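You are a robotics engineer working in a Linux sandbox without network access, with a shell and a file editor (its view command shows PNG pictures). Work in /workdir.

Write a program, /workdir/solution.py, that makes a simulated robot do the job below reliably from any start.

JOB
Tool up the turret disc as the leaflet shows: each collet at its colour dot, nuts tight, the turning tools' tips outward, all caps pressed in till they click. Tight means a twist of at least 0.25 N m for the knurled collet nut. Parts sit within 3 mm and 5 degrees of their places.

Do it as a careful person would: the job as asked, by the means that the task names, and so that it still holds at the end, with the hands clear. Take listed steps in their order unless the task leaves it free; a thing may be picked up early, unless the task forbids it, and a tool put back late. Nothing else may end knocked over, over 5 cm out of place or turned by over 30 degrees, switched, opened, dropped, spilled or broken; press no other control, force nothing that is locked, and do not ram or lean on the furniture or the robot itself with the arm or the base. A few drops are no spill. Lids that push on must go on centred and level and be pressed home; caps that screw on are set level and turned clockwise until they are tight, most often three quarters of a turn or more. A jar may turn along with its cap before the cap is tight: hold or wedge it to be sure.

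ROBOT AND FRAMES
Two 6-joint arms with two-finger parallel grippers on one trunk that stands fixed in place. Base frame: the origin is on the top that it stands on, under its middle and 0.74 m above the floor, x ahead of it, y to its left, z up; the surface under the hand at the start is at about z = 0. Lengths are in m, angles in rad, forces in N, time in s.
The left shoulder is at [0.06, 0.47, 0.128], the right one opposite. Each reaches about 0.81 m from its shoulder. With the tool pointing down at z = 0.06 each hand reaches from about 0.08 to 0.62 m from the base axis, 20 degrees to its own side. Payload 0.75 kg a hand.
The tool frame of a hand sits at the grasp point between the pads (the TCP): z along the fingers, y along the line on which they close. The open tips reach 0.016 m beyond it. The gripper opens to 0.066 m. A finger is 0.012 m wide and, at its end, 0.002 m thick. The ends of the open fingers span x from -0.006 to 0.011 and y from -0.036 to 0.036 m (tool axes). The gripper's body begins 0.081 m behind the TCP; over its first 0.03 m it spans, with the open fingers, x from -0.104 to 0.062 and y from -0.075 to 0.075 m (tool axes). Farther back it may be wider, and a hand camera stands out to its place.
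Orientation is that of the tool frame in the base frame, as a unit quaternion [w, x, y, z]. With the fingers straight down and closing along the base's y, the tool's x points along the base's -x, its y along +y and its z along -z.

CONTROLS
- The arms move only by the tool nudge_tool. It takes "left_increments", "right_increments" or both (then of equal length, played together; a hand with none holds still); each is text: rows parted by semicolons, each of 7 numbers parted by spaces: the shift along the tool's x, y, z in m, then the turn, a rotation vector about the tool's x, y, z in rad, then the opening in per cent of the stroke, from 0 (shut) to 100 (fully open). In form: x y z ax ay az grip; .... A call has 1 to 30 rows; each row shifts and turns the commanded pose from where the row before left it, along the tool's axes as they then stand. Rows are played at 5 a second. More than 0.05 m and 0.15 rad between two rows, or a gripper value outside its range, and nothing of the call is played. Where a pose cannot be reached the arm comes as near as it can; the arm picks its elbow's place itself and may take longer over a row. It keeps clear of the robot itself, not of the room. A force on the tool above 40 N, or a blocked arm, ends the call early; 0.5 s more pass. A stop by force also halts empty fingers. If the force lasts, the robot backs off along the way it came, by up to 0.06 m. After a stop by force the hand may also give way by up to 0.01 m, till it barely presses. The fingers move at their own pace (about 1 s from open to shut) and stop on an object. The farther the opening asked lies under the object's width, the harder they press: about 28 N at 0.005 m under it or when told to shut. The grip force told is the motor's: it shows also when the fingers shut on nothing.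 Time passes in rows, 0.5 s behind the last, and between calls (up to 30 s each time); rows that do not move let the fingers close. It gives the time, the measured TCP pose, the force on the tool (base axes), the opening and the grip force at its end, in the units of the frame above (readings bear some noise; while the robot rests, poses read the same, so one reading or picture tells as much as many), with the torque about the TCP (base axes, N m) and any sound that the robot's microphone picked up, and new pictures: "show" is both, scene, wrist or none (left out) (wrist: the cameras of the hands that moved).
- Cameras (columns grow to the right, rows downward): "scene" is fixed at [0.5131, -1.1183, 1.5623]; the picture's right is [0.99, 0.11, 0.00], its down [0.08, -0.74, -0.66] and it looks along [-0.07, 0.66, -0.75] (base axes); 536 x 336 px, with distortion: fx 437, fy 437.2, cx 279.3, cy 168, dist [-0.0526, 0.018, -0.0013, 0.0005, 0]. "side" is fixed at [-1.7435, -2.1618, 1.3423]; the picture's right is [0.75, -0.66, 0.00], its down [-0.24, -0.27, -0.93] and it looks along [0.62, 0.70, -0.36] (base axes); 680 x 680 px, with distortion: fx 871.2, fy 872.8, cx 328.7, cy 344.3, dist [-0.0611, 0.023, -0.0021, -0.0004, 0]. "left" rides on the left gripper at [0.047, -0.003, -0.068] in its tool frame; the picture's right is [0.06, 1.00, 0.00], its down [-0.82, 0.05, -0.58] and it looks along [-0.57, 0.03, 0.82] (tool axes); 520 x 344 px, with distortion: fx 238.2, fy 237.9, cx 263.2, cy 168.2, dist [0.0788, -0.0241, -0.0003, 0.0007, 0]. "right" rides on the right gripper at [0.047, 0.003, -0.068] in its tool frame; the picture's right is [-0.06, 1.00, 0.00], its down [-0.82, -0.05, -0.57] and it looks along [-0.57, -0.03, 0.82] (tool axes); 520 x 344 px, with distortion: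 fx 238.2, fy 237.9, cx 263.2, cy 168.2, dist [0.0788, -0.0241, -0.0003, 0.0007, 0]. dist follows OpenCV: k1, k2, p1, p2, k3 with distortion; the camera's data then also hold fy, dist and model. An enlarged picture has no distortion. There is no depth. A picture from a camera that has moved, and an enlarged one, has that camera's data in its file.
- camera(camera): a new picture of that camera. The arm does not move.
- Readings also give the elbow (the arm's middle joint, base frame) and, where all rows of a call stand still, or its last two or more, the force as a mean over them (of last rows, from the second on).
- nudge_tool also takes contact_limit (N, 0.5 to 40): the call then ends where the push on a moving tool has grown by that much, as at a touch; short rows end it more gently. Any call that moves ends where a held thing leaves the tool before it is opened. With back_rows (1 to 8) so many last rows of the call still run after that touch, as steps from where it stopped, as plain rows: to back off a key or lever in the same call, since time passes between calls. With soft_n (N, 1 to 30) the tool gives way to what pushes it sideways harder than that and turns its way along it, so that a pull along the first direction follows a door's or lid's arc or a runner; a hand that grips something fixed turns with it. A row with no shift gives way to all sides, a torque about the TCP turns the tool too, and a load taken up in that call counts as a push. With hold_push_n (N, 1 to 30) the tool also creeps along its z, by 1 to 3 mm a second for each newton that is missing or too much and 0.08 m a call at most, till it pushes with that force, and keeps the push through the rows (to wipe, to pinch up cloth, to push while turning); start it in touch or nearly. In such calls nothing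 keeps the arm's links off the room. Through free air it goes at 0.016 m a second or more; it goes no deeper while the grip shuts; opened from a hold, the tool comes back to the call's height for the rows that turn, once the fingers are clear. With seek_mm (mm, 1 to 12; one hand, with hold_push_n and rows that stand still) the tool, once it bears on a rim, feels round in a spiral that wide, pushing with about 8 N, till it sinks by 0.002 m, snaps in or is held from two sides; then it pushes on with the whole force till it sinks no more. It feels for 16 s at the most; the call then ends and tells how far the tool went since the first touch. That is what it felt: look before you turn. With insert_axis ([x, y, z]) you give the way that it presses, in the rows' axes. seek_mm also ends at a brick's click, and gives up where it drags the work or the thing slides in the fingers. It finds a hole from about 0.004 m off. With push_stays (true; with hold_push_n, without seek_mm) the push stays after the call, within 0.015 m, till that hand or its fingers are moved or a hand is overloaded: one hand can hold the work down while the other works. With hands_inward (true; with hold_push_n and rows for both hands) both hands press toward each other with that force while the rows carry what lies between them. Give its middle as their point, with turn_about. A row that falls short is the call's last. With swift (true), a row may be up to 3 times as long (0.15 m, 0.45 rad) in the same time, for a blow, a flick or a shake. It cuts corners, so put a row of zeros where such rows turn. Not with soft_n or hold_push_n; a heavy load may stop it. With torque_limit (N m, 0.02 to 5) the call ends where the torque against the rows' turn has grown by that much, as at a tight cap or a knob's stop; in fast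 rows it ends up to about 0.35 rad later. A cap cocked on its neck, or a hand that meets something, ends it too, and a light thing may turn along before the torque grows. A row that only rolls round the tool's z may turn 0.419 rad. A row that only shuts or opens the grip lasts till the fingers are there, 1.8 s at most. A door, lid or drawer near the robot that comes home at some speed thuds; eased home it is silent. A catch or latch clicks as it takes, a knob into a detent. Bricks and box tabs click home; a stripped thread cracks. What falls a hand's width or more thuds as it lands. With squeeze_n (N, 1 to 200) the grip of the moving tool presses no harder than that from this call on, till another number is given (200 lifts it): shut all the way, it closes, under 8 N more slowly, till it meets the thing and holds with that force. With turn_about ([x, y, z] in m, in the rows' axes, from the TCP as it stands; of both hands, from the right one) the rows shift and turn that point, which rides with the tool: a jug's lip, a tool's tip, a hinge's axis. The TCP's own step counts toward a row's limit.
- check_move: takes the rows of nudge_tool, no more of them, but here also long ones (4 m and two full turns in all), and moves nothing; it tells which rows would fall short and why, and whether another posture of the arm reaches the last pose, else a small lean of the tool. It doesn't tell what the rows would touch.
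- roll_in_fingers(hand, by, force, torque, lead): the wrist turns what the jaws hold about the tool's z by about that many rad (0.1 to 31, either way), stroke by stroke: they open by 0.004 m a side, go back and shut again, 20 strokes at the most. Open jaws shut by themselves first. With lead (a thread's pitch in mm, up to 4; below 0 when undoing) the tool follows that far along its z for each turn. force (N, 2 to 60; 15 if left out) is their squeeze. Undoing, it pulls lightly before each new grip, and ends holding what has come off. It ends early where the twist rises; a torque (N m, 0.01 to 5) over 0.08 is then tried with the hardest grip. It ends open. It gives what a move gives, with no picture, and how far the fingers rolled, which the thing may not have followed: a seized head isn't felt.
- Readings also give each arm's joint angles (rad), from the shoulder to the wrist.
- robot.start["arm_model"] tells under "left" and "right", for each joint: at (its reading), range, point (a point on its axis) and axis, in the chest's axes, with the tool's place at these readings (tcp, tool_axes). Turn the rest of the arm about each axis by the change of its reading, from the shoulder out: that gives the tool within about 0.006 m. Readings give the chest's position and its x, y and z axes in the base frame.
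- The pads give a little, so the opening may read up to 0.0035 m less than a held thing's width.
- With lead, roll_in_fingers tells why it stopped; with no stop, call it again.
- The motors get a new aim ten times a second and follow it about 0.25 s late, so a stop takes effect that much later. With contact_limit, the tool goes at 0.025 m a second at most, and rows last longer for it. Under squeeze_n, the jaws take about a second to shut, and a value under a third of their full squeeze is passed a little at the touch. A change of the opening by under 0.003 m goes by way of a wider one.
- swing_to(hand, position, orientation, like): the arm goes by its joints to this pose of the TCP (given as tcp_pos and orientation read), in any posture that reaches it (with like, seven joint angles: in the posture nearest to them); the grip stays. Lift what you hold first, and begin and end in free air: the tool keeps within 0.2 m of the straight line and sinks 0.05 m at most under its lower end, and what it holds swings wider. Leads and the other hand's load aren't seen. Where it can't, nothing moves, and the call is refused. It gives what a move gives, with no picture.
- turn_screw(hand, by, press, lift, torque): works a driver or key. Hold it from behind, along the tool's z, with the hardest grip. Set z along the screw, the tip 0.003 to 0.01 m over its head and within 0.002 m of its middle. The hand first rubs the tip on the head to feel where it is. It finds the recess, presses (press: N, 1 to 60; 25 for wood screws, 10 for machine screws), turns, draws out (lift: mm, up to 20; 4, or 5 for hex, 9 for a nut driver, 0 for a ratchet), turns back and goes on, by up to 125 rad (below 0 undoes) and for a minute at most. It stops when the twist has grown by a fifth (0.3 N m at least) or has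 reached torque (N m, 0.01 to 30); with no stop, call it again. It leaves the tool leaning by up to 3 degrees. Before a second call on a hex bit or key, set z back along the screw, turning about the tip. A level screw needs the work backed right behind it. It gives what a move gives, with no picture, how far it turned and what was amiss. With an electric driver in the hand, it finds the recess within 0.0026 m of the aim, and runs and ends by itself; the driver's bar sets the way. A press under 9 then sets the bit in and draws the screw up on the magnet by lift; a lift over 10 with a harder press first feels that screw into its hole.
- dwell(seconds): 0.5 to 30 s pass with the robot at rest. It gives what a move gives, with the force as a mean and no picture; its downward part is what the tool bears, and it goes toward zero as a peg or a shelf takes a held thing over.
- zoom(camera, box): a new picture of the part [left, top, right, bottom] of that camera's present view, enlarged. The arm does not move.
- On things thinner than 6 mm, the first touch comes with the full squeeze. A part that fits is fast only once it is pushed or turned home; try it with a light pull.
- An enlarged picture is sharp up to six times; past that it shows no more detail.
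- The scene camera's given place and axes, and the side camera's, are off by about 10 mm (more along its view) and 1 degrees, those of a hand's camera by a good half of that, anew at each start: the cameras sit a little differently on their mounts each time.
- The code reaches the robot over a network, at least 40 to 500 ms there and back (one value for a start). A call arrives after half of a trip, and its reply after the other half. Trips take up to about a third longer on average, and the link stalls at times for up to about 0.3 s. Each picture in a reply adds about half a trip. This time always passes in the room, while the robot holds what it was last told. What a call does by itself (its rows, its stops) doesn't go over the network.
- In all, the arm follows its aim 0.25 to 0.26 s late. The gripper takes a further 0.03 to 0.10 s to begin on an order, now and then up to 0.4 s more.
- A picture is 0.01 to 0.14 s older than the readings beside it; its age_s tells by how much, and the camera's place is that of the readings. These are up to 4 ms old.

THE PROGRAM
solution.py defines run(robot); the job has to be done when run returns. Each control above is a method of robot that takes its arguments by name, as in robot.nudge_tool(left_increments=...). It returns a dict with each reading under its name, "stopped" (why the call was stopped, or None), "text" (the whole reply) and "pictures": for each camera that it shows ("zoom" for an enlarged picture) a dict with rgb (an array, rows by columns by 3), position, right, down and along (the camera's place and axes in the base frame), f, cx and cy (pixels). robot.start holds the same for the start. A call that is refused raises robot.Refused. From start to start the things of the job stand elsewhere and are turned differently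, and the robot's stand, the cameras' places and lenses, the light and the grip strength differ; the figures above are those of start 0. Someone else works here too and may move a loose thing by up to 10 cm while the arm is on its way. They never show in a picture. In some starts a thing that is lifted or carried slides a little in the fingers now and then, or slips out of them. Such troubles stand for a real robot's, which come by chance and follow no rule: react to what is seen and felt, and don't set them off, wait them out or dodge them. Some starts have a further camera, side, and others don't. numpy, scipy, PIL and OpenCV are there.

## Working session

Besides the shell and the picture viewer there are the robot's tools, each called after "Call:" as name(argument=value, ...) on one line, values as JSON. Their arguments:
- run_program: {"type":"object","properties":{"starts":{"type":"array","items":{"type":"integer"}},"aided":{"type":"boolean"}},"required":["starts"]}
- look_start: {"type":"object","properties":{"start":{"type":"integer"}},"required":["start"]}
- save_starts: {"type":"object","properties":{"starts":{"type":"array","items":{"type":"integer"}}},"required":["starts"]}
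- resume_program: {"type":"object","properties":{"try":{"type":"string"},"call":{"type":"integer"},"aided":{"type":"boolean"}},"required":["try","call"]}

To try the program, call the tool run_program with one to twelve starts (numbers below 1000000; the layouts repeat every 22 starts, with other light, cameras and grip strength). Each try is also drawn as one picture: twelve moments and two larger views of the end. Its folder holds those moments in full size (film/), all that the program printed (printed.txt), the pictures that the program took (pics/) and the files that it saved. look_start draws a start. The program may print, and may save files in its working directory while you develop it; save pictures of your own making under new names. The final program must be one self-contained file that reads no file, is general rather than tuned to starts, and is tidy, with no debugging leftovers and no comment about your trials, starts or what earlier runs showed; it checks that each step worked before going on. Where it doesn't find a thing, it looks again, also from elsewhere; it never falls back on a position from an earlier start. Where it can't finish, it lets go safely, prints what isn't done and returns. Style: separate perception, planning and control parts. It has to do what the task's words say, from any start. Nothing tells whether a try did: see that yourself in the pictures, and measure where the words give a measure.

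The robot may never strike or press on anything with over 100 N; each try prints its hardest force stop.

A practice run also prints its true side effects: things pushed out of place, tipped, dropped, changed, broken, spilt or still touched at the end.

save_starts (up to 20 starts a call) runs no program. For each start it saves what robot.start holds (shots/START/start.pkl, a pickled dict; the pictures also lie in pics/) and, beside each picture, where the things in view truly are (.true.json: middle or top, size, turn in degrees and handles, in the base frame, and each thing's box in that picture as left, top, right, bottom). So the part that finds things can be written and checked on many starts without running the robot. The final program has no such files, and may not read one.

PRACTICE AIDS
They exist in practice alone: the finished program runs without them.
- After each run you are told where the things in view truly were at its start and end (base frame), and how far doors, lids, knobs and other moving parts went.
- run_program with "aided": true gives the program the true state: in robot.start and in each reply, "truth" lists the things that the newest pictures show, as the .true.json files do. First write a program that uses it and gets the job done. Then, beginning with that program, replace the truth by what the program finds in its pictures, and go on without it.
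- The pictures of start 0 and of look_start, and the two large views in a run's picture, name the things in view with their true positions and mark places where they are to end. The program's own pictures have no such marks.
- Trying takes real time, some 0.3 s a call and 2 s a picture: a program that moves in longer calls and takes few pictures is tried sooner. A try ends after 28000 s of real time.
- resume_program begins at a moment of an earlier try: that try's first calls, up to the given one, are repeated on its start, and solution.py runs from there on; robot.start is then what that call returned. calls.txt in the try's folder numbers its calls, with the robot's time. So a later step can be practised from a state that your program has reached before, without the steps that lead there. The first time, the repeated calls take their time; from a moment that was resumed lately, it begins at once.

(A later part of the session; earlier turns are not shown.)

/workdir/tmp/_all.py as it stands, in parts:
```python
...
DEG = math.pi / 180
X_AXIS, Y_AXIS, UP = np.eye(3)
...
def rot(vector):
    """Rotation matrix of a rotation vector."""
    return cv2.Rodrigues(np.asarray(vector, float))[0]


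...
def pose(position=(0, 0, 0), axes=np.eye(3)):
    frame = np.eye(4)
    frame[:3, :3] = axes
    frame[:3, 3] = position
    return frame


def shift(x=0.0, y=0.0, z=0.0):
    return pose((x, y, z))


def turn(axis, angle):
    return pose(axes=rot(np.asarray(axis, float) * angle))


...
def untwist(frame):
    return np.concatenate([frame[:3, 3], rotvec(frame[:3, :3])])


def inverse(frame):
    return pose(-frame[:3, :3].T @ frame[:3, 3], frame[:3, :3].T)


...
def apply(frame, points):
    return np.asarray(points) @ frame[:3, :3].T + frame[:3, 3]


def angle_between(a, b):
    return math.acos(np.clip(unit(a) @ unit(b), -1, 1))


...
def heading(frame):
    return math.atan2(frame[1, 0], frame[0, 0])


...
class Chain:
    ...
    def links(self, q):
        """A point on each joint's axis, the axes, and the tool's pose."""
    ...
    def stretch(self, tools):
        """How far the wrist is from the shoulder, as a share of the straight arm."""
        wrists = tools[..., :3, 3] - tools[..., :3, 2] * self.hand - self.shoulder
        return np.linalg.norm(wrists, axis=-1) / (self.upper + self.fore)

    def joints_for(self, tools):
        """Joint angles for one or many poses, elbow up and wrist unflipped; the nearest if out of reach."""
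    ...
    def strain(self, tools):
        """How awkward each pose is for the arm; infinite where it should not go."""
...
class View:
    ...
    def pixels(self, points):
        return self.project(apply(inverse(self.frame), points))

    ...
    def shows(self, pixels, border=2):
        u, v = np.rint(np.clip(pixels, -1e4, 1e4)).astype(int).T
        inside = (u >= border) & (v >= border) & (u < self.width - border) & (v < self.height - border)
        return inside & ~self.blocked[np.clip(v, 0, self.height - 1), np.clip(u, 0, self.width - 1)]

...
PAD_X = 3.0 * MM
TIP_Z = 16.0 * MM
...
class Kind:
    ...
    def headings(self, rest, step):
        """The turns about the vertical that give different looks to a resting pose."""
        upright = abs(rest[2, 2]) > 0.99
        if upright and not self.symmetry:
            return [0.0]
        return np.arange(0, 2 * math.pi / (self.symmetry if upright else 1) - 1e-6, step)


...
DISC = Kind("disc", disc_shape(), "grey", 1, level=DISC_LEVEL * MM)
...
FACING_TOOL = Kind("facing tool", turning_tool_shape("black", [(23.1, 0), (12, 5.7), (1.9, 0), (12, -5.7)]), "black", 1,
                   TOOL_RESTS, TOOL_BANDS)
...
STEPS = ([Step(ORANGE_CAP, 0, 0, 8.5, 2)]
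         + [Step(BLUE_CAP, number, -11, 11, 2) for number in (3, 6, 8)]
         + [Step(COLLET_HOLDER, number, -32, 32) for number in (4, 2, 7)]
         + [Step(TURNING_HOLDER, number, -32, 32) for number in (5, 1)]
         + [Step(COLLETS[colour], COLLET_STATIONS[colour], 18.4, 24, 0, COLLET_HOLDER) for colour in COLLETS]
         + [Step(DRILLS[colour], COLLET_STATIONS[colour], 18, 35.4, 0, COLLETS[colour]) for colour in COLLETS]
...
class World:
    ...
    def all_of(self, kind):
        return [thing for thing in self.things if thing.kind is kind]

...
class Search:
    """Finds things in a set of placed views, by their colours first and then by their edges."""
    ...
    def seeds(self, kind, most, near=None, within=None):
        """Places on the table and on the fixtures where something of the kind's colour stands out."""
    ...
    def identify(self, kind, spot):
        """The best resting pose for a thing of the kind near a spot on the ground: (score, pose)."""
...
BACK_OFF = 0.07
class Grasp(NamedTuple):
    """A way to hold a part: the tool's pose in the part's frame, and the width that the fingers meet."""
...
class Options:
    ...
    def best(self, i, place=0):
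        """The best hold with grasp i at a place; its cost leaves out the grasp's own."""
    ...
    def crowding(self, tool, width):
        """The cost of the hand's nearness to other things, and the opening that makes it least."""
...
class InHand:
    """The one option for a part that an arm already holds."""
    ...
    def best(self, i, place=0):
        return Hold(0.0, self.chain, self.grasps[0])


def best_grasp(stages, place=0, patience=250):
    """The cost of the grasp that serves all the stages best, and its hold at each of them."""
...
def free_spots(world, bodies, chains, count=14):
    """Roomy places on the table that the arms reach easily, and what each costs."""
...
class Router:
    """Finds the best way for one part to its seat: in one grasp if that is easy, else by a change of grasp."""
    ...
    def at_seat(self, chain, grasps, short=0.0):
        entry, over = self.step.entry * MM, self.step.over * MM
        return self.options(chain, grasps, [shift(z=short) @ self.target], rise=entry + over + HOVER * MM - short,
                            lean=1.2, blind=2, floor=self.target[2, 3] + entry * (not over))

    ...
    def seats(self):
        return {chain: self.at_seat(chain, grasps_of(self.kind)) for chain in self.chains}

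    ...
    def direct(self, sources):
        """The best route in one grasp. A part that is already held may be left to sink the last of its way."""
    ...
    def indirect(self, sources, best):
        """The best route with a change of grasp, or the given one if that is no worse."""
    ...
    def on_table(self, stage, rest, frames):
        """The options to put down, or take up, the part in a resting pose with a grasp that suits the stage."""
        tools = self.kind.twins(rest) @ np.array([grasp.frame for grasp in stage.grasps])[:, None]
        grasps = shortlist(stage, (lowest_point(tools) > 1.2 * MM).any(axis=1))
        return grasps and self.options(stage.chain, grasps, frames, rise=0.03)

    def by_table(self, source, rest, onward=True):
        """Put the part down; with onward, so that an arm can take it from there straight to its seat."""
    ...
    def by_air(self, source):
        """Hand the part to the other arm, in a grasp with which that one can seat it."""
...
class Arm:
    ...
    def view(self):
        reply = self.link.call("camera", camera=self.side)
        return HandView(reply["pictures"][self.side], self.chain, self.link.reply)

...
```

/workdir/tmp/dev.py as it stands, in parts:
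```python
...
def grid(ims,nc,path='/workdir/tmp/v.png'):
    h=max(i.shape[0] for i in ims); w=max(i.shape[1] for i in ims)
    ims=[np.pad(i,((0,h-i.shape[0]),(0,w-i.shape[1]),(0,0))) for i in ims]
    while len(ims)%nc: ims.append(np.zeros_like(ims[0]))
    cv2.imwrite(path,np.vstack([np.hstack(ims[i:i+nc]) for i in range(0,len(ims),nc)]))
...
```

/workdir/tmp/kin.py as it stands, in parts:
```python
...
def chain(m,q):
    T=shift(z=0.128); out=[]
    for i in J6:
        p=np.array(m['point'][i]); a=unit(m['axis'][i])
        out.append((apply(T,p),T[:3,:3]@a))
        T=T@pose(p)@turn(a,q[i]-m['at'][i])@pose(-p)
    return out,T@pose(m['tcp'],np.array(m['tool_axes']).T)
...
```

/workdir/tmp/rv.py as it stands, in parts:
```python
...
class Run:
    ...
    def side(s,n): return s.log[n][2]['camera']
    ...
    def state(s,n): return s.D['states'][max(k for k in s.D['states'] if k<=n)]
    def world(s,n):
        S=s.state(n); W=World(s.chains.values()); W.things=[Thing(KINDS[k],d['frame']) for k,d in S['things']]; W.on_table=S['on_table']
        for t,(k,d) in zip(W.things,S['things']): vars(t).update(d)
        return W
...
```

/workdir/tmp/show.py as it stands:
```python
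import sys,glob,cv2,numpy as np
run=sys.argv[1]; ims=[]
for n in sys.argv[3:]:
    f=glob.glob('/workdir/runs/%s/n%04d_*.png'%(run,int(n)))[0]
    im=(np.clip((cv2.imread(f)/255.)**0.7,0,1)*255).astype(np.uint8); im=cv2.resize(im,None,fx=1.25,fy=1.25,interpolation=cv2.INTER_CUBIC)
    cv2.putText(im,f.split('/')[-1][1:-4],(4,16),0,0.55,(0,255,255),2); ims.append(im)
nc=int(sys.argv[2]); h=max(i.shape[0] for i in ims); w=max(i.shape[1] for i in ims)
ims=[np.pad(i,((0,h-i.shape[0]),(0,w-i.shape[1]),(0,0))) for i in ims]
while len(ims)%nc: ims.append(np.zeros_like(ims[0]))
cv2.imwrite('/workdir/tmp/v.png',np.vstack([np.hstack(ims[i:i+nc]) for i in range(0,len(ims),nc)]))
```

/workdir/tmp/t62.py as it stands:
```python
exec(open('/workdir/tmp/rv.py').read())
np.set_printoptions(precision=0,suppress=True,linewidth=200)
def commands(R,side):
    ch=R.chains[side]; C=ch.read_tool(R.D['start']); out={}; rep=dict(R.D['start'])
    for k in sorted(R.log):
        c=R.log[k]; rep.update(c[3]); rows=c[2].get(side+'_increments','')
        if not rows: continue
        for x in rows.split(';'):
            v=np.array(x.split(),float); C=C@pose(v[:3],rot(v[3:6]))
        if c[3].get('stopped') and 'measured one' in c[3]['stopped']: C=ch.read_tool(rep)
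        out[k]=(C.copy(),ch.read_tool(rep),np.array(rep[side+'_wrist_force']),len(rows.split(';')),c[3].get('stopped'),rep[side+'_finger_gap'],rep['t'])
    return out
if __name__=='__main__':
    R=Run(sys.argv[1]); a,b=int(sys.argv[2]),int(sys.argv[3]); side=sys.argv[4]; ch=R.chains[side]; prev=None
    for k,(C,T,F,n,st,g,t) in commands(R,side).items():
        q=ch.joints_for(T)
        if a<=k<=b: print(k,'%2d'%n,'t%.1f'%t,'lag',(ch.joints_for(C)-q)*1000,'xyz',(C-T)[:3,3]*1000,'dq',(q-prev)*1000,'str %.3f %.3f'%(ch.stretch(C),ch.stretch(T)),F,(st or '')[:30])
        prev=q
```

```bash
cd /workdir; cat > tmp/t63.py <<'E'
exec(open('/workdir/tmp/t62.py').read().split("if __name__")[0])
np.set_printoptions(precision=2,suppress=True,linewidth=200)
def torques(ch,q):
    points, axes, tool = ch.links(q)
    shoulder, elbow, wrist = points[1:4]
    centres = np.array([shoulder, 0.4 * shoulder + 0.6 * elbow, 0.65 * elbow + 0.35 * wrist,0.15 * elbow + 0.85 * wrist, 0.75 * wrist + 0.25 * tool[:3, 3],apply(tool, (-0.01, 0, -0.09))])
    weights = np.array([0, 7.7, 3.1, 4.0, 2.0, 6.4])
    carried = np.cumsum(weights[::-1])[::-1, None]
    moments = np.cumsum((centres * weights[:, None])[::-1], axis=0)[::-1] - points * carried
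    m2=tool[:3,3]-points
    return moments[:, 0] * axes[:, 1] - moments[:, 1] * axes[:, 0], m2[:,0]*axes[:,1]-m2[:,1]*axes[:,0]
data={}
for name in sys.argv[1:]:
    R=Run(name)
    for side in('left','right'):
        ch=R.chains[side]; prev=None; rows=[]
        for k,(C,T,F,n,st,g,t) in commands(R,side).items():
            q=ch.joints_for(T); qc=ch.joints_for(C)
            rr=R.log[k][2][side+'_increments'].split(';')
            if prev is not None and not st:
                P=C.copy()
                for x in rr[::-1][:2]:
                    v=np.array(x.split(),float); P=P@inverse(pose(v[:3],rot(v[3:6])))
                last=qc-ch.joints_for(P); dq=q-prev
                op=float(rr[-1].split()[-1]); heavy=op==0 and (44<g*1000<48 or 31.2<g*1000<32.5)
                tg,tl=torques(ch,q)
                rows.append(np.r_[k,n,op>0,heavy,qc-q,dq,last,tg,tl])
            prev=q
        data[name,side]=np.array(rows)
pickle.dump(data,open('/workdir/tmp/lag.pkl','wb'))
for key,D in data.items():
    print(key,len(D))
    for j in range(6):
        lag,dq,last,tg,tl=(D[:,4+6*i+j] for i in range(5)); s=np.sign(dq); out=[]
        for tag,sel in(('short',(D[:,1]==1)&(np.abs(dq)>.004)),('long',(D[:,1]>2)&(np.abs(dq)>.05)&(np.sign(last)==s)&(np.abs(last)>.01))):
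            sel=sel&(D[:,2]>0)
            A=np.c_[np.ones(len(s)),tg,s,s*np.abs(tg)][sel]
            if j in(0,5): A=A[:,[0,2]]
            if sel.sum()>8:
                c=np.linalg.lstsq(A,lag[sel]*1000,rcond=None)[0]; out.append('%s n%d %s rms %.1f'%(tag,sel.sum(),c,np.std(A@c-lag[sel]*1000)))
        print('  j%d tg %.1f..%.1f'%(j+1,tg.min(),tg.max()),' | '.join(out))
E
python tmp/t63.py 035_start134 035_start137 035_start138
```

```text
('035_start134', 'left') 1117
  j1 tg 0.0..0.0 short n38 [-2.02  4.23] rms 3.4 | long n122 [-12.9 -10. ] rms 19.6
  j2 tg -0.3..8.8 short n92 [20.44 -4.33  1.47  1.58] rms 7.0 | long n108 [11.76 -1.71  9.5   0.46] rms 11.5
  j3 tg 2.3..4.3 short n132 [-32.3    9.28  14.89  -1.84] rms 8.5 | long n112 [-13.08   0.13  16.63  -0.98] rms 17.1
  j4 tg -0.5..0.6 short n32 [  5.07 -13.99  -4.35  30.25] rms 9.1 | long n13 [11.39 57.08 -3.98 93.32] rms 8.3
  j5 tg -0.6..0.5 short n169 [ -3.53 -21.09   3.34  -7.89] rms 6.0 | long n89 [ -0.53 -14.86   5.04 -25.41] rms 7.3
  j6 tg -0.0..0.0 short n59 [3.34 1.79] rms 10.4 | long n134 [0.82 6.03] rms 17.8
('035_start134', 'right') 405
  j1 tg 0.0..0.0 short n37 [0.65 0.75] rms 2.1 | long n115 [ 3.07 -5.81] rms 10.4
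  j2 tg 0.4..9.0 short n55 [-1.16 -0.91 -3.32  2.36] rms 2.6 | long n99 [ 6.83 -1.03  3.06  1.01] rms 5.6
  j3 tg 2.7..4.4 short n52 [ 4.49 -2.67 15.76 -1.87] rms 5.0 | long n96 [ 8.9  -6.6  24.46 -4.33] rms 10.4
  j4 tg -0.5..0.7 short n21 [ 9.2  -5.83 -4.18 22.61] rms 10.4 | long n15 [-1.21 69.58 -7.28 89.89] rms 7.3
  j5 tg -0.6..0.5 short n65 [  2.09  -0.81   6.84 -10.72] rms 4.5 | long n77 [ 6.74 -1.34  5.9  -3.02] rms 6.5
  j6 tg -0.0..0.0 short n26 [-4.43 -0.01] rms 9.4 | long n85 [2.58 0.79] rms 10.9
('035_start137', 'left') 694
  j1 tg 0.0..0.0 short n14 [ 2.46 -1.84] rms 7.5 | long n125 [-8.47 -9.46] rms 21.7
  j2 tg 1.2..9.7 short n50 [-73.2   13.83  77.33 -10.73] rms 49.8 | long n96 [ 9.55  5.23  4.17 -1.15] rms 69.2
  j3 tg 2.3..4.3 short n61 [ 486.59 -169.2   -22.11   -3.02] rms 138.8 | long n101 [-435.86   90.62  669.37 -172.48] rms 149.0
  j4 tg -0.3..0.5 short n9 [ 10.   120.2  -12.58  21.91] rms 11.8
  j5 tg -0.6..0.4 short n73 [ 70.7  302.8   -4.65 184.48] rms 96.8 | long n76 [56.4   3.09 16.42 -8.4 ] rms 91.0
  j6 tg -0.1..0.0 short n11 [14.37 16.57] rms 24.9 | long n96 [-8.16  5.34] rms 23.1
('035_start137', 'right') 357
  j1 tg 0.0..0.0 short n19 [3.31 1.23] rms 4.2 | long n117 [13.78 -2.85] rms 15.6
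  j2 tg 0.5..9.5 short n29 [ 26.71  -3.92 -19.94   3.88] rms 5.8 | long n98 [ 0.68 -1.17  5.21  1.21] rms 13.4
  j3 tg 2.8..4.3 short n33 [-12.96   2.26  13.9   -0.81] rms 4.8 | long n96 [13.69 -5.42  4.42  0.4 ] rms 6.7
  j4 tg -0.5..0.1 short n16 [-25.7  -56.06 -18.47  38.78] rms 5.7
  j5 tg -0.4..0.4 short n41 [-4.42  5.35  0.9  20.39] rms 6.1 | long n55 [ 1.01  5.69  3.22 10.22] rms 5.8
  j6 tg -0.0..0.0 short n19 [ 7.66 -2.93] rms 12.5 | long n74 [13.01  1.13] rms 14.9
('035_start138', 'left') 464
  j1 tg 0.0..0.0 short n23 [0.95 2.21] rms 2.3 | long n52 [-8.68 -8.31] rms 11.9
  j2 tg 1.2..9.6 short n47 [-12.18   0.49  32.17  -2.24] rms 6.5 | long n53 [19.5  -3.66 10.08  0.82] rms 10.3
  j3 tg 2.4..4.2 short n78 [-61.17  15.81  64.4  -15.43] rms 7.7 | long n57 [-19.7    1.59  44.71  -9.91] rms 9.2
  j4 tg -0.3..0.6 short n16 [ 1.54 -9.26 -1.83 23.44] rms 11.0
  j5 tg -0.5..0.4 short n88 [  6.36 -16.44   2.74   9.7 ] rms 6.3 | long n51 [  5.97 -10.39   3.79  -3.49] rms 5.3
  j6 tg -0.0..0.0 short n24 [1.63 1.15] rms 8.0 | long n55 [-6.13  1.53] rms 13.6
('035_start138', 'right') 586
  j1 tg 0.0..0.0 short n35 [1.9  0.02] rms 7.6 | long n70 [-1.29 -2.75] rms 9.3
  j2 tg 1.2..9.0 short n54 [ 39.76  -6.46 -15.43   3.53] rms 5.7 | long n57 [ 8.57 -2.57  9.49  0.21] rms 6.8
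  j3 tg 2.2..4.3 short n83 [ 10.56  -4.68 -12.07   5.27] rms 8.8 | long n63 [11.38 -4.42 13.78 -2.23] rms 9.3
  j4 tg -0.6..0.4 short n31 [ 5.52  4.01 -7.16  5.21] rms 7.5 | long n19 [11.57 62.49 13.56  9.52] rms 6.3
  j5 tg -0.6..0.4 short n111 [ 3.06  0.02  1.5  13.91] rms 5.4 | long n62 [ 2.88 -1.92  3.75  7.44] rms 4.6
  j6 tg -0.0..0.0 short n24 [5.52 1.29] rms 9.0 | long n78 [2.64 1.94] rms 9.5
```

```bash
cd /workdir; grep -n "== the facing" runs/035_start13*/dev.txt; awk '/== the facing/{f=1} f' runs/035_start134/dev.txt | cut -c1-220; awk '/== the facing/{f=1} f' runs/035_start138/dev.txt | cut -c1-220;  awk '/== the facing/{f=1} f' runs/035_start136/dev.txt | cut -c1-220
```

```text
runs/035_start134/dev.txt:286:[1405] == the facing tool at station 1 t=1940 real 1392
runs/035_start136/dev.txt:238:[1114] == the facing tool at station 1 t=1655 real 1171
runs/035_start138/dev.txt:243:[1148] == the facing tool at station 1 t=2226 real 1450
[1405] == the facing tool at station 1 t=1940 real 1392
[1405] pick facing tool [ 500.6 -215.5   38.9] up 1.0 r p59 h56 w12 c3.3 o28
[1409]  pre 0.78 [3.7 0.2 0.1]
[1416]  grabbed gap 11.5 [ 0.2  1.2  0.2 -0.4 -0.7 -0.7]
[1420] set down [120.  -73.7   5.2] up 0.5 r p59 h56 w12 c0.0 o28
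[1423]  held 0.78/100 [-1.3 -0.1  0.8] [0.2 0.9 0.6]
[1434] pick facing tool [119.9 -98.3  30.4] up 0.5 r p90 h30 w12 c0.2 o28
[1436]  pre 0.45 [-0.2  7.4 -0. ]
[1436] pick facing tool [119.7 -90.9  30.4] up 0.5 r p80 h28 w12 c0.1 o28
[1438]  pre 0.47 [-0.3  0.9 -0.1]
[1444]  grabbed gap 11.1 [ 0.4  0.2  0.2 -0.2  0.5  0.1]
[1448] hand over [340.  -70.1 185.4] r p80 h29 w12 c0.3 o24 | l p25 h52 w12 c0.4 o24
[1451]  held 0.39/61 [5.5 0.4 3.3] [ -0.1 -23.2  -0.4]
[1453]  offer 0.40/180 [-0.8  1.8 -0.5]
[1459]  grabbed gap 11.1 [ 0.9  1.  -0.2 -0.1 -0.8 -0.4]
[1464] insert the facing tool at station 1 l p24 h52 w12 c0.4 o28
[1466]  held 0.19/53 [-0.1  0.2 -1.5] [0.2 0.4 0. ]
[1468]  seat disc 0.77/107 [ 0.3 -0.3  0.3]
[1469]  seat turning holder 0.51/28 [ 0.1  0.5 -0.5]
[1479]  lower False (0.3, 0) 0.1,-0.3,41 0.1,-0.2,38 0.4,-0.8,35 1.1,-1.3,33 -0.1,-0.9,30(11N) -1.0,-1.0,30(15N) -1.5,-1.2,27(16N) -2.0,-1.3,27(8N)
[1483]  held 0.25/118 [-9.1  0.2  6.3] [ -0.3 -14.7  -0.2]
[1483] insert the facing tool at station 1 l p38 h60 w12 c0.9 o28
[1485]  held 0.23/120 [-0.9  0.   0.5] [-0.   0.6 -0.1]
[1487]  seat disc 0.60/64 [-0.1 -0.4  0.3]
[1488]  seat turning holder 0.18/23 [-0.1 -0.3 -0. ]
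[1497]  lower False (0.3, 0) 0.0,-0.6,44 0.6,-0.9,40 -0.2,-0.5,35 0.5,-0.8,32 -0.4,0.0,27 0.0,-0.5,26 0.7,-0.8,21 0.8,-0.6,19(4N) 4.5,-1.0,15(15N)
[1503]  held 0.21/120 [-0.3  0.   1.7] [-0.  -1.1  0. ]
[1505]  seat disc 0.53/58 [-0.1 -0.3  0.3]
[1506]  seat turning holder 0.15/24 [0.  0.2 0. ]
[1516]  lower False (0.3, 0) 0.2,-1.1,40 0.6,-1.3,37 0.2,-0.3,32 0.8,-0.9,29 0.8,-0.2,25 0.3,0.1,20 0.2,0.3,17 4.4,-0.4,12(12N)
[1523]  held 0.21/120 [-1.3  0.1  0.1] [-0.1 -0.8 -0.1]
[1525]  seat disc 0.57/66 [ 0.1 -0.5  0.3]
[1526]  seat turning holder 0.18/25 [ 0.3 -0.2 -0. ]
[1536]  lower False (0.3, 0) -0.2,-0.8,43 0.4,-1.6,39 0.2,-1.0,35 0.4,-0.4,31 0.8,-0.8,28 0.7,-0.7,25 0.3,-0.4,21 0.2,0.2,18 3.2,-1.2,17(14N)
[1541]  held 0.23/120 [-1.9  0.2 -0.2] [ 0.1 -0.3  0.1]
[1543]  seat disc 0.50/57 [ 0.1 -0.4  0.4]
[1544]  seat turning holder 0.11/23 [ 0.  -0.3  0. ]
[1555]  lower False (1.5, 0) 1.2,-1.7,44 1.2,-1.7,41 1.4,-1.7,38 1.1,-0.6,34 2.0,-0.8,32 2.5,-0.9,28 1.7,-0.4,26 1.3,0.1,22 1.4,-0.4,18 2.5,-1.1,16(14N)
[1560]  held 0.25/118 [-1.3  0.2  0.6] [-0.1  0.6 -0.2]
[1562]  seat disc 0.49/57 [-0.1 -0.2  0.4]
[1563]  seat turning holder 0.15/24 [ 0.1 -0.   0. ]
[1573]  lower False (-1.1, 0) -1.5,-0.8,40 -0.8,-1.5,39 -1.5,-0.1,34 -0.3,-1.3,33 -1.2,-0.8,28 -0.7,-0.5,25 -1.5,0.1,22 -1.4,-0.3,19 -1.0,-0.8,17(12N)
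[1579]  held 0.28/115 [ 0.3  0.1 -1.9] [-0.1  0.2 -0.1]
[1581]  seat disc 0.46/49 [ 0.  -0.2  0.3]
[1582]  seat turning holder 0.23/26 [ 0.2 -0.4  0. ]
[1594]  lower False (0.3, 1.3) -0.8,-0.2,41 -0.0,-0.5,40 -0.5,0.1,37 0.3,0.2,33 1.5,-0.2,31 0.5,0.8,27 0.8,0.6,27 0.7,0.7,25 0.7,0.8,21 1.2,0.2,18(7N) 3.6,-1.1,16(16N)
[1600]  held 0.28/106 [-1.5  0.   0.5] [ 0.  -0.3 -0.1]
[1600] insert the facing tool at station 1 l p39 h65 w12 c0.9 o28
[1602]  held 0.30/108 [-0.3  0.1  0.1] [ 0.1  0.1 -0.1]
[1604]  seat disc 0.52/63 [ 0.1 -0.3  0.3]
[1605]  seat turning holder 0.21/27 [ 0.5  0.4 -0.1]
[1615]  lower True (0.3, 0) 0.2,-1.2,42 -1.0,0.1,37 0.2,-0.9,34 0.6,-1.1,29 0.6,-0.9,26 0.3,-0.4,22 -0.1,-0.3,18 1.3,-0.4,14(12N)
[1622]  done 0.21 [ 0.2  0.5 -0.2] tilt 0.9
[1627]  done 0.22 [-0.2  0.5  8.6] tilt 0.6
[1627] TROUBLE the facing tool is not in its seat
[1924] == clearing the hands t=2808 real 1910
[1148] == the facing tool at station 1 t=2226 real 1450
[1148] pick facing tool [ 480.2 -366.5   39.9] up 1.0 r p-9 h31 w12 c0.1 o28
[1151]  pre 0.58 [-1.5 -1.9 -0.2]
[1157]  grabbed gap 11.1 [-0.9 -0.7 -0.2 -0.2  0.2  0.1]
[1161] insert the facing tool at station 1 r p-9 h31 w12 c0.2 o28
[1163]  held 0.81/99 [-1.4  0.4  1.8] [ 0.   0.1 -0.1]
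[1165]  seat disc 0.63/109 [0.4 0.3 0.6]
[1166]  seat turning holder 0.58/193 [0.1 0.1 0.7]
[1175]  lower True (0.3, 0) 0.2,-0.9,34 0.2,-0.7,30 0.7,0.3,29 0.6,0.0,25 0.9,-0.2,21 0.5,-0.3,17 0.6,-0.1,10 0.7,0.1,3 0.9,0.2,1
[1180]  done 0.46 [ 0.6 -0.2  0.9] tilt 1.3
[1180] == the threading tool at station 5 t=2275 real 1483
[1180] pick threading tool [ 467.5 -412.6   39.9] up 1.0 r p-70 h36 w12 c1.5 o28
[1183]  pre 0.40 [-4.3  1.1 -0.2]
[1190]  grabbed gap 11.2 [-2.3 -1.5 -0.8  0.3  0.1  0. ]
[1194] set down [  89.2 -154.2    6. ] up 0.0 r p-69 h38 w12 c1.2 o28
[1197]  held 0.63/58 [-1.   0.2  0.7] [-0.2 -0.2  1.1]
[1212] pick threading tool [  98.1 -121.5    6. ] up 0.0 l p59 h36 w12 c1.6 o28
[1216]  pre 0.57 [-5.2 -6.2  0.3]
[1224]  grabbed gap 11.1 [-1.8  2.2 -0.9 -0.1  0.2 -0.4]
[1229] insert the threading tool at station 5 l p60 h34 w12 c2.5 o28
[1232]  held 0.46/136 [-0.9 -0.  -0.6] [ 0.1  1.  -0.2]
[1234]  seat disc 0.68/177 [-1.1  0.3 -0.1]
[1235]  seat turning holder 0.76/38 [ 0.4 -0.5 -0.4]
[1243]  lower False (0.3, 0) 0.5,0.6,35 -0.3,0.4,32 -0.1,1.4,28 -0.0,1.4,26 0.1,1.1,21 -1.0,0.2,21(5N) -1.5,-0.3,21(6N) -3.1,0.1,20(4N)
[1250]  held 0.35/130 [-0.6 -0.3 -1.8] [0.1 1.7 0.2]
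[1252]  seat disc 0.64/161 [-1.1  0.5 -0.3]
[1253]  seat turning holder 0.79/46 [ 0.6 -0.  -0.3]
[1266]  lower True (0.3, 0) -0.5,0.1,43 -0.4,0.4,40 -0.7,0.6,36 -0.4,0.4,32 -0.2,-0.2,28 -0.4,0.3,26 1.1,-0.4,21 0.7,0.1,20 0.3,-0.1,11 0.0,-0.1,5 -0.6,-0.6,2(7N)
[1273]  done 0.52 [-0.7  0.2 -0.3] tilt 1.0
[1273] == clearing the hands t=2426 real 1578
[1114] == the facing tool at station 1 t=1655 real 1171
[1114] pick facing tool [ 398.2 -209.8   37.5] up 1.0 r p59 h54 w12 c2.0 o28
[1118]  pre 0.71 [-0.8  1.7 -0.3]
[1124]  grabbed gap 11.6 [-0.6 -1.1  0.2 -0.2 -0.7 -0.9]
[1128] set down [ 525.5 -480.     5.2] up 0.5 r p59 h53 w12 c0.0 o28
[1131]  held 0.73/91 [-0.7  0.3  1.7] [-0.4  0.6 -0.4]
[1141] pick facing tool [ 500.5 -478.8   30.4] up 0.5 r p59 h39 w12 c0.0 o28
[1143]  pre 0.39 [-0.2  0.  -0.1]
[1149] TROUBLE the fingers shut to 0 mm on the facing tool
[1468] == clearing the hands t=2453 real 1605
```

```bash
cd /workdir; cat tmp/dev.py | head -40; cat > tmp/t64.py <<'E'
exec(open('/workdir/tmp/rv.py').read())
np.set_printoptions(precision=2,suppress=True,linewidth=200)
def desc(h):
    if h.chain is None: return '-'
    G=h.grasp.frame; return '%s p%d az%d h%.0f w%d c%.1f o%d'%(h.chain.side[0],angle_between(G[:3,2],-UP)/DEG*(1 if G[2,0]>=0 else -1),h.grasp.family[1] if h.grasp.family else -1,apply(G,(PAD_X,0,TIP_Z))[2]*1000,h.grasp.width,h.cost,h.opening)
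def show(r): return '%s %.1f %s | %s | %s %s'%(r.way,r.cost,desc(r.start),desc(r.end),desc(r.taker),'' if r.way!='table' else r.end.frame[:3].ravel()[[3,7,8,9,10]])
for name,a,b in(('035_start134',1405,1420),('035_start136',1114,1128)):
    R=Run(name); W=R.world(a); step=STEPS[-2]; th=W.all_of(step.kind)[0]; chains=list(R.chains.values())
    r=Router(W,chains,step,th,W.all_of(DISC)[0].frame@step.place); print(name,'disc',W.all_of(DISC)[0].frame[:2,3],'target',r.target[:2,3],heading(r.target)/DEG,'thing',th.frame[:3,3],heading(th.frame)/DEG)
    d=r.direct(r.picks); print(show(d)); print(show(r.indirect(r.picks,d)))
    for s in r.picks:
        print(' air',show(r.by_air(s)))
        for rest in step.kind.rests: print(' ',show(r.by_table(s,rest)))
    W=R.world(b); S=R.state(b)['arms'][1]; th=W.things[S['held']]
    r=Router(W,chains,step,th,W.all_of(DISC)[0].frame@step.place); s=InHand(chains[1],step.kind,Grasp(*S['grasp'])._replace(frame=inverse(S['grip'])))
    print('held',untwist(S['grip']@S['grasp'][0]),show(r.direct([s])),show(r.by_air(s)))
    for rest in step.kind.rests: print(' ',show(r.by_table(s,rest)))
E
python tmp/t64.py
```

```text
import glob,os,sys,pickle,json,time
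_src=''.join(open(f).read()+'\n\n' for f in sorted(glob.glob('/workdir/src/*.py')) if os.path.basename(f)<os.environ.get('UPTO','z'))
open('/workdir/tmp/_all.py','w').write(_src)
exec(compile(_src,'/workdir/tmp/_all.py','exec'))
np.set_printoptions(precision=3,suppress=True,linewidth=170)
def draw(view,items,scale=2,box=None):
    im=cv2.resize(view.rgb[:,:,::-1],None,fx=scale,fy=scale,interpolation=cv2.INTER_CUBIC)
    cols=[(0,0,255),(0,255,255),(255,0,255),(0,255,0)]
    for k,(shape,T) in enumerate(items):
        _,px,_,_=outline_in(view,shape,T)
        for u,v in (px+0.5)*scale-0.5: cv2.circle(im,(int(round(u)),int(round(v))),0 if scale<2 else 1,cols[k%4],-1)
    return im
def grid(ims,nc,path='/workdir/tmp/v.png'):
    h=max(i.shape[0] for i in ims); w=max(i.shape[1] for i in ims)
    ims=[np.pad(i,((0,h-i.shape[0]),(0,w-i.shape[1]),(0,0))) for i in ims]
    while len(ims)%nc: ims.append(np.zeros_like(ims[0]))
    cv2.imwrite(path,np.vstack([np.hstack(ims[i:i+nc]) for i in range(0,len(ims),nc)]))
def loadpic(path):
    path=path.replace('.png','').replace('.json','')
    c=json.load(open(path+'.json')); c['rgb']=cv2.imread(path+'.png')[:,:,::-1].copy(); return c
from scipy.spatial import cKDTree
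def refine_params(fn,par,obs,reaches,free=None,prior=None,names=None,others=None):
    """obs: list of dict(v,T); joint GN over shape parameters, each view's pose free"""
    par=np.array(par,float); free=list(range(len(par))) if free is None else free
    for reach in reaches:
        S=fn(par); Sd=[fn(par+1e-3*np.eye(len(par))[i]) for i in free]
        A=np.eye(len(free))*0.5; b=np.zeros(len(free)); keep=[]; res=[]
        for o in obs:
            v,T=o['v'],o['T']; P,N,F,w,w0=match_edges(v,S,T,reach*o.get('k',1),o.get('others',()))
            if len(P)<10: continue
            f=lambda T,P:((v.project(apply(T,P))-F)*N).sum(1)
            r=f(T,P); J=np.column_stack([(f(T@twist(e*1e-5),P)-r)/1e-5 for e in np.eye(6)])
            eye=inverse(T)[:3,3]; K=[]
            for s in Sd:
                Q=s.seen_from(eye)[0]; d,i=cKDTree(Q).query(P); K.append(np.where(d<1e-5,(f(T,Q[i])-r)/1e-3,0))
            K=np.column_stack(K); ww=w/(1+(r/(0.3*reach*o.get('k',1)))**2)**2
            H=J.T@(J*ww[:,None])+np.diag(o.get('damp',[1e3]*3+[1e1]*3)); Hi=np.linalg.inv(H); C=J.T@(K*ww[:,None]); g=J.T@(ww*r)
            A+=K.T@(K*ww[:,None])-C.T@Hi@C; b+=K.T@(ww*r)-C.T@Hi@g; keep.append((o,Hi,C,g)); res.append(np.sqrt((ww*r*r).sum()/ww.sum()))
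        dp=-np.linalg.solve(A,b); par[free]+=dp
        for o,Hi,C,g in keep: o['T']=o['T']@twist(-Hi@(g+C@dp))
035_start134 disc [0.37 0.15] target [0.26 0.15] -179.51893508665472 thing [ 0.51 -0.21  0.  ] -160.52893264746294
seat inf - | - | - 
table 13.0 r p59 az0 h56 w12 c3.3 o28 | r p59 az0 h56 w12 c1.7 o28 | - [ 0.24 -0.04  1.    0.    0.  ]
 air  inf - | - | - 
   inf - | - | - 
   inf - | - | - 
   inf - | - | - 
   inf - | - | - 
   inf - | - | - 
 air  inf - | - | - 
  table 4.3 r p-9 az180 h34 w12 c0.0 o28 | r p-9 az180 h34 w12 c0.1 o28 | - [0.17 0.   0.   0.   1.  ]
   inf - | - | - 
   inf - | - | - 
  table 13.0 r p59 az0 h56 w12 c3.3 o28 | r p59 az0 h56 w12 c1.7 o28 | - [ 0.24 -0.04  1.    0.    0.  ]
   inf - | - | - 
held [-0.    0.   -0.    0.    0.01  0.  ] seat inf - | - | -   inf - | - | - 
  table 5.9 r p59 az-1 h56 w12 c0.0 o0 | r p59 az-1 h56 w12 c1.8 o28 | - [0.15 0.   0.   0.   1.  ]
   inf - | - | - 
   inf - | - | - 
   inf - | - | - 
   inf - | - | - 
035_start136 disc [0.32 0.1 ] target [0.22 0.1 ] -179.51817126806486 thing [ 0.41 -0.21  0.  ] 172.30936595076852
seat 6.5 r p59 az0 h54 w12 c2.0 o28 | r p59 az0 h54 w12 c4.3 o28 | - 
seat 6.5 r p59 az0 h54 w12 c2.0 o28 | r p59 az0 h54 w12 c4.3 o28 | - 
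 air  inf - | - | - 
   inf - | - | - 
   inf - | - | - 
   inf - | - | - 
   inf - | - | - 
   inf - | - | - 
 air air 9.5 r p29 az180 h55 w12 c0.2 o28 | r p29 az180 h55 w12 c0.5 o24 | l p70 az0 h35 w12 c0.2 o24 
  table 4.2 r p4 az180 h34 w12 c0.0 o28 | r p4 az180 h34 w12 c0.0 o28 | - [ 0.14 -0.05  0.    0.    1.  ]
   inf - | - | - 
   inf - | - | - 
  table 11.3 r p59 az0 h56 w12 c1.4 o28 | r p59 az0 h56 w12 c1.9 o28 | - [ 0.21 -0.12  1.    0.    0.  ]
  table 7.2 r p29 az180 h35 w12 c0.2 o28 | r p29 az180 h35 w12 c0.9 o28 | - [ 0.07 -0.14 -0.97  0.    0.24]
held [ 0.    0.   -0.    0.    0.01  0.  ] seat inf - | - | -   inf - | - | - 
   inf - | - | - 
   inf - | - | - 
   inf - | - | - 
   inf - | - | - 
   inf - | - | - 
```

```bash
cd /workdir; cat > tmp/t65.py <<'E'
exec(open('/workdir/tmp/t64.py').read().split("for name,a,b")[0])
for name,a,b in(('035_start136',1114,1128),):
    R=Run(name); step=STEPS[-2]; chains=list(R.chains.values())
    W=R.world(b); S=R.state(b)['arms'][1]; th=W.things[S['held']]
    r=Router(W,chains,step,th,W.all_of(DISC)[0].frame@step.place); s=InHand(chains[1],step.kind,Grasp(*S['grasp'])._replace(frame=inverse(S['grip'])))
    o=r.at_seat(chains[1],s.grasps,0.003); print(o.rough); T=o.places[0,0]@s.grasps[0].frame
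    ch=chains[1]
    for E in (T,shift(z=o.rise)@T,T@shift(z=-BACK_OFF*.7)): print(ch.joints_for(E)/DEG,ch.stretch(E),ch.strain(E))
    print(ch.limits/DEG, o.crowding(T,12))
    spots,costs=free_spots(W,r.bodies,set(chains)); print(spots[:,:2],costs)
    rest=step.kind.rests[0]; frames=[shift(*spot) @ turn(UP, angle) @ rest for spot in spots for angle in step.kind.headings(rest,30*DEG)]
    o=r.on_table(s,rest,frames); print(np.isfinite(o.bound).sum(),o.bound.min())
    o2=r.on_table(r.seats[chains[0]],rest,frames); print(np.isfinite(o2.bound).any(0).sum(), (np.isfinite(o2.bound).any(0)&np.isfinite(o.bound).any(0)).sum())
    b=np.repeat(costs,12)+sum((x.own[:,None]+x.bound).min(0) for x in(o,o2))
    for p in np.argsort(b)[:30]: print(p,b[p],frames[p][:2,3],o.best(0,p).cost,best_grasp([o2],p)[0])
E
python tmp/t65.py; ls runs/035_start136 | head -20; grep -n -i "facing" runs/035_start136/*.txt | grep -v dev.txt | cut -c1-300 | head
```

```text
[[[inf]]]
[ 92.53  52.1   42.5  -59.24  89.41 -85.  ] 0.9629942283913536 1.2718697152125917
[ 92.53  51.99  34.12 -59.44  93.75 -92.31] 0.9801183312533469 inf
[ 96.72  53.    35.99 -59.23  95.88 -87.67] 0.9767407731664541 1.9534308336440558
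[[-175.  175.]
 [-104.   70.]
 [   2.  178.]
 [-175.  175.]
 [-105.  126.]
 [-175.  175.]] (np.float64(0.0), 28)
[[ 0.14 -0.06]
 [ 0.18 -0.1 ]
 [ 0.1  -0.12]
 [ 0.1   0.1 ]
 [ 0.12  0.  ]
 [ 0.22 -0.14]
 [ 0.14 -0.16]
 [ 0.1   0.16]
 [ 0.1  -0.2 ]
 [ 0.26 -0.1 ]
 [ 0.18 -0.2 ]
 [ 0.18 -0.02]
 [ 0.1   0.22]
 [ 0.22 -0.06]] [0.24 0.49 0.55 0.66 0.84 0.87 0.93 1.16 1.37 1.4  1.48 1.65 1.72 1.82]
calls.txt
dev.txt
film
film.png
log.pkl
n0112_pre.png
n0124_held.png
n0126_seat.png
n0143_pre.png
n0155_held.png
n0157_seat.png
n0178_pre.png
n0190_held.png
n0192_seat.png
n0209_pre.png
n0222_held.png
n0224_seat.png
n0234_held.png
n0236_seat.png
n0253_pre.png
runs/035_start136/printed.txt:2:the facing tool at station 1: the fingers shut to 0 mm on the facing tool
runs/035_start136/printed.txt:3:Stopped: no facing tool was found
runs/035_start136/printed.txt:4:Not done: the facing tool at station 1; the threading tool at station 5Traceback (most recent call last):
  File "/workdir/tmp/t65.py", line 12, in <module>
    o=r.on_table(s,rest,frames); print(np.isfinite(o.bound).sum(),o.bound.min())
                                                   ^^^^^^^
AttributeError: 'list' object has no attribute 'bound'. Did you mean: 'count'?
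```

```bash
cd /workdir; cat > tmp/t66.py <<'E'
exec(open('/workdir/tmp/t64.py').read().split("for name,a,b")[0])
R=Run('035_start136'); W=R.world(1149); th=W.all_of(FACING_TOOL)[0]; W.things.remove(th)
ns=[n for n in R.files if 1149<n<1260]; print([(n,R.log[n][1][0]+R.side(n)[0]) for n in ns])
P=np.array([0.494,-0.483,0.01]); ims=[]; views=[]
for n in ns:
    v=R.view(n); px=v.pixels(P[None])
    if v.shows(px)[0] and len(ims)<12:
        u,w=px[0].astype(int); s=int(0.06*v.focal[0]/np.linalg.norm(v.frame[:3,3]-P)); im=np.pad(big(v,[],1),((s,s),(s,s),(0,0)))[w:w+2*s,u:u+2*s]; im=cv2.resize(im,(300,300),interpolation=cv2.INTER_CUBIC); cv2.putText(im,str(n),(3,15),0,.5,(0,255,255),1); ims.append(im); views.append((n,v))
grid(ims,4)
print(W.on_table[int((0.494+.2)/.005),int((-0.483+.8)/.005)])
wide=[v for n,v in views if R.log[n][1]=='camera'][:6]
S=Search(W,wide); print(S.seeds(FACING_TOOL,4)); sc,F=S.identify(FACING_TOOL,P*(1,1,0)); print(sc,F[:3])
E
python tmp/t66.py
```

```text
[(1157, 'cr'), (1159, 'cr'), (1161, 'cr'), (1163, 'cr'), (1165, 'cr'), (1167, 'cr'), (1169, 'zr'), (1170, 'zr'), (1171, 'zr'), (1173, 'zr'), (1174, 'zr'), (1175, 'zr'), (1177, 'zr'), (1178, 'zr'), (1180, 'zr'), (1181, 'zr'), (1184, 'cl'), (1186, 'cl'), (1188, 'cl'), (1190, 'cl'), (1192, 'cl'), (1194, 'cl'), (1196, 'cl'), (1198, 'cl'), (1200, 'cl'), (1203, 'cl'), (1206, 'cl'), (1208, 'cl'), (1210, 'cl'), (1212, 'cl'), (1214, 'cr'), (1216, 'cr'), (1218, 'cr'), (1220, 'cr'), (1222, 'cr'), (1224, 'cr'), (1226, 'cr'), (1228, 'cr'), (1230, 'cr'), (1232, 'cr'), (1234, 'cr'), (1237, 'cr'), (1240, 'cr'), (1244, 'cr'), (1246, 'zr'), (1247, 'zr'), (1248, 'zr'), (1250, 'zr'), (1251, 'zr'), (1252, 'zr'), (1254, 'cl'), (1256, 'cl'), (1259, 'cl')]
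True
[array([0.4 , 0.02, 0.06]), array([0.41, 0.07, 0.06]), array([ 0.41, -0.02,  0.  ]), array([ 0.23, -0.02,  0.  ])]
0.5356751875148299 [[ 0.02  0.   -1.    0.54]
 [-0.    1.    0.   -0.48]
 [ 1.    0.    0.02  0.  ]]
```

View /workdir/tmp/v.png

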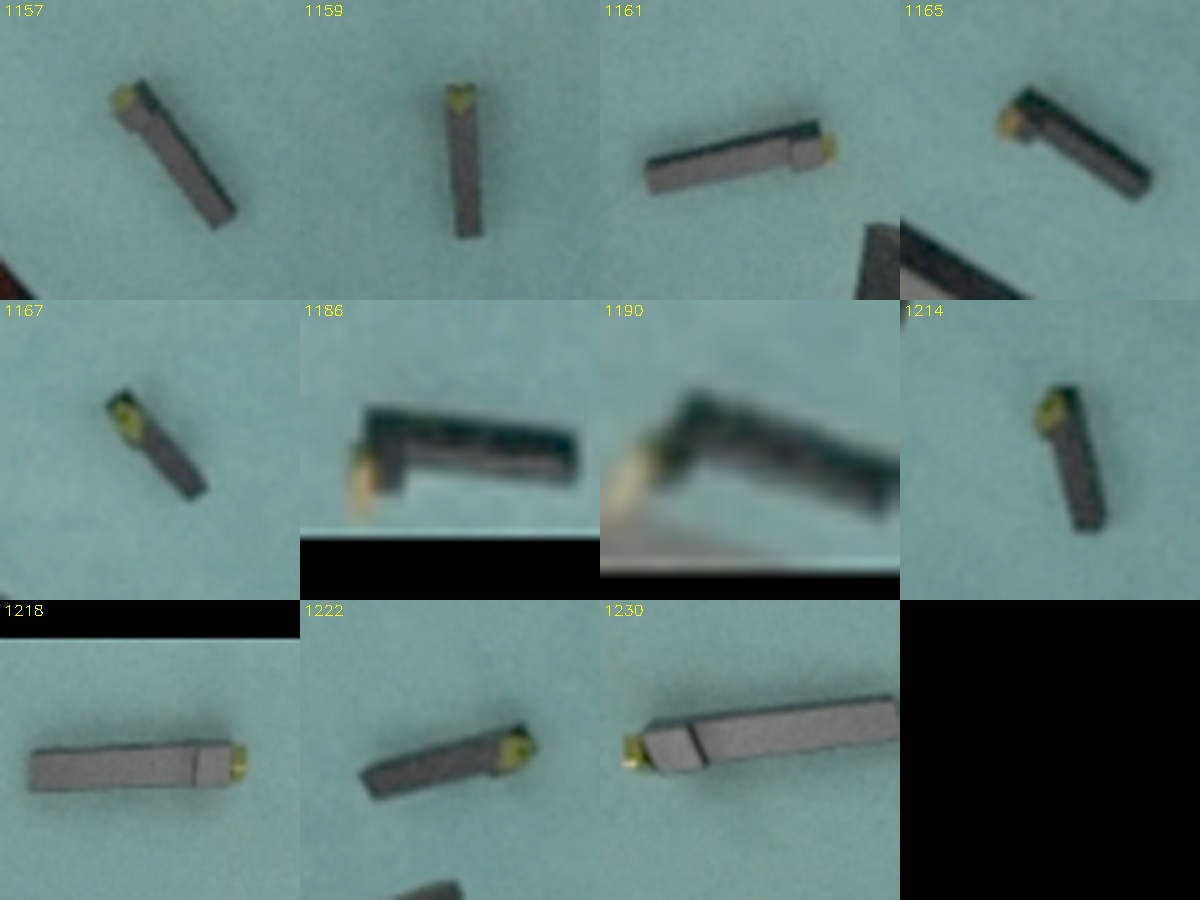

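```bash
cd /workdir; python tmp/show.py 035_start134 3 1436 1438 1451 1453 1466 1483 1487 1503 1622
```

```text
(no output)
```

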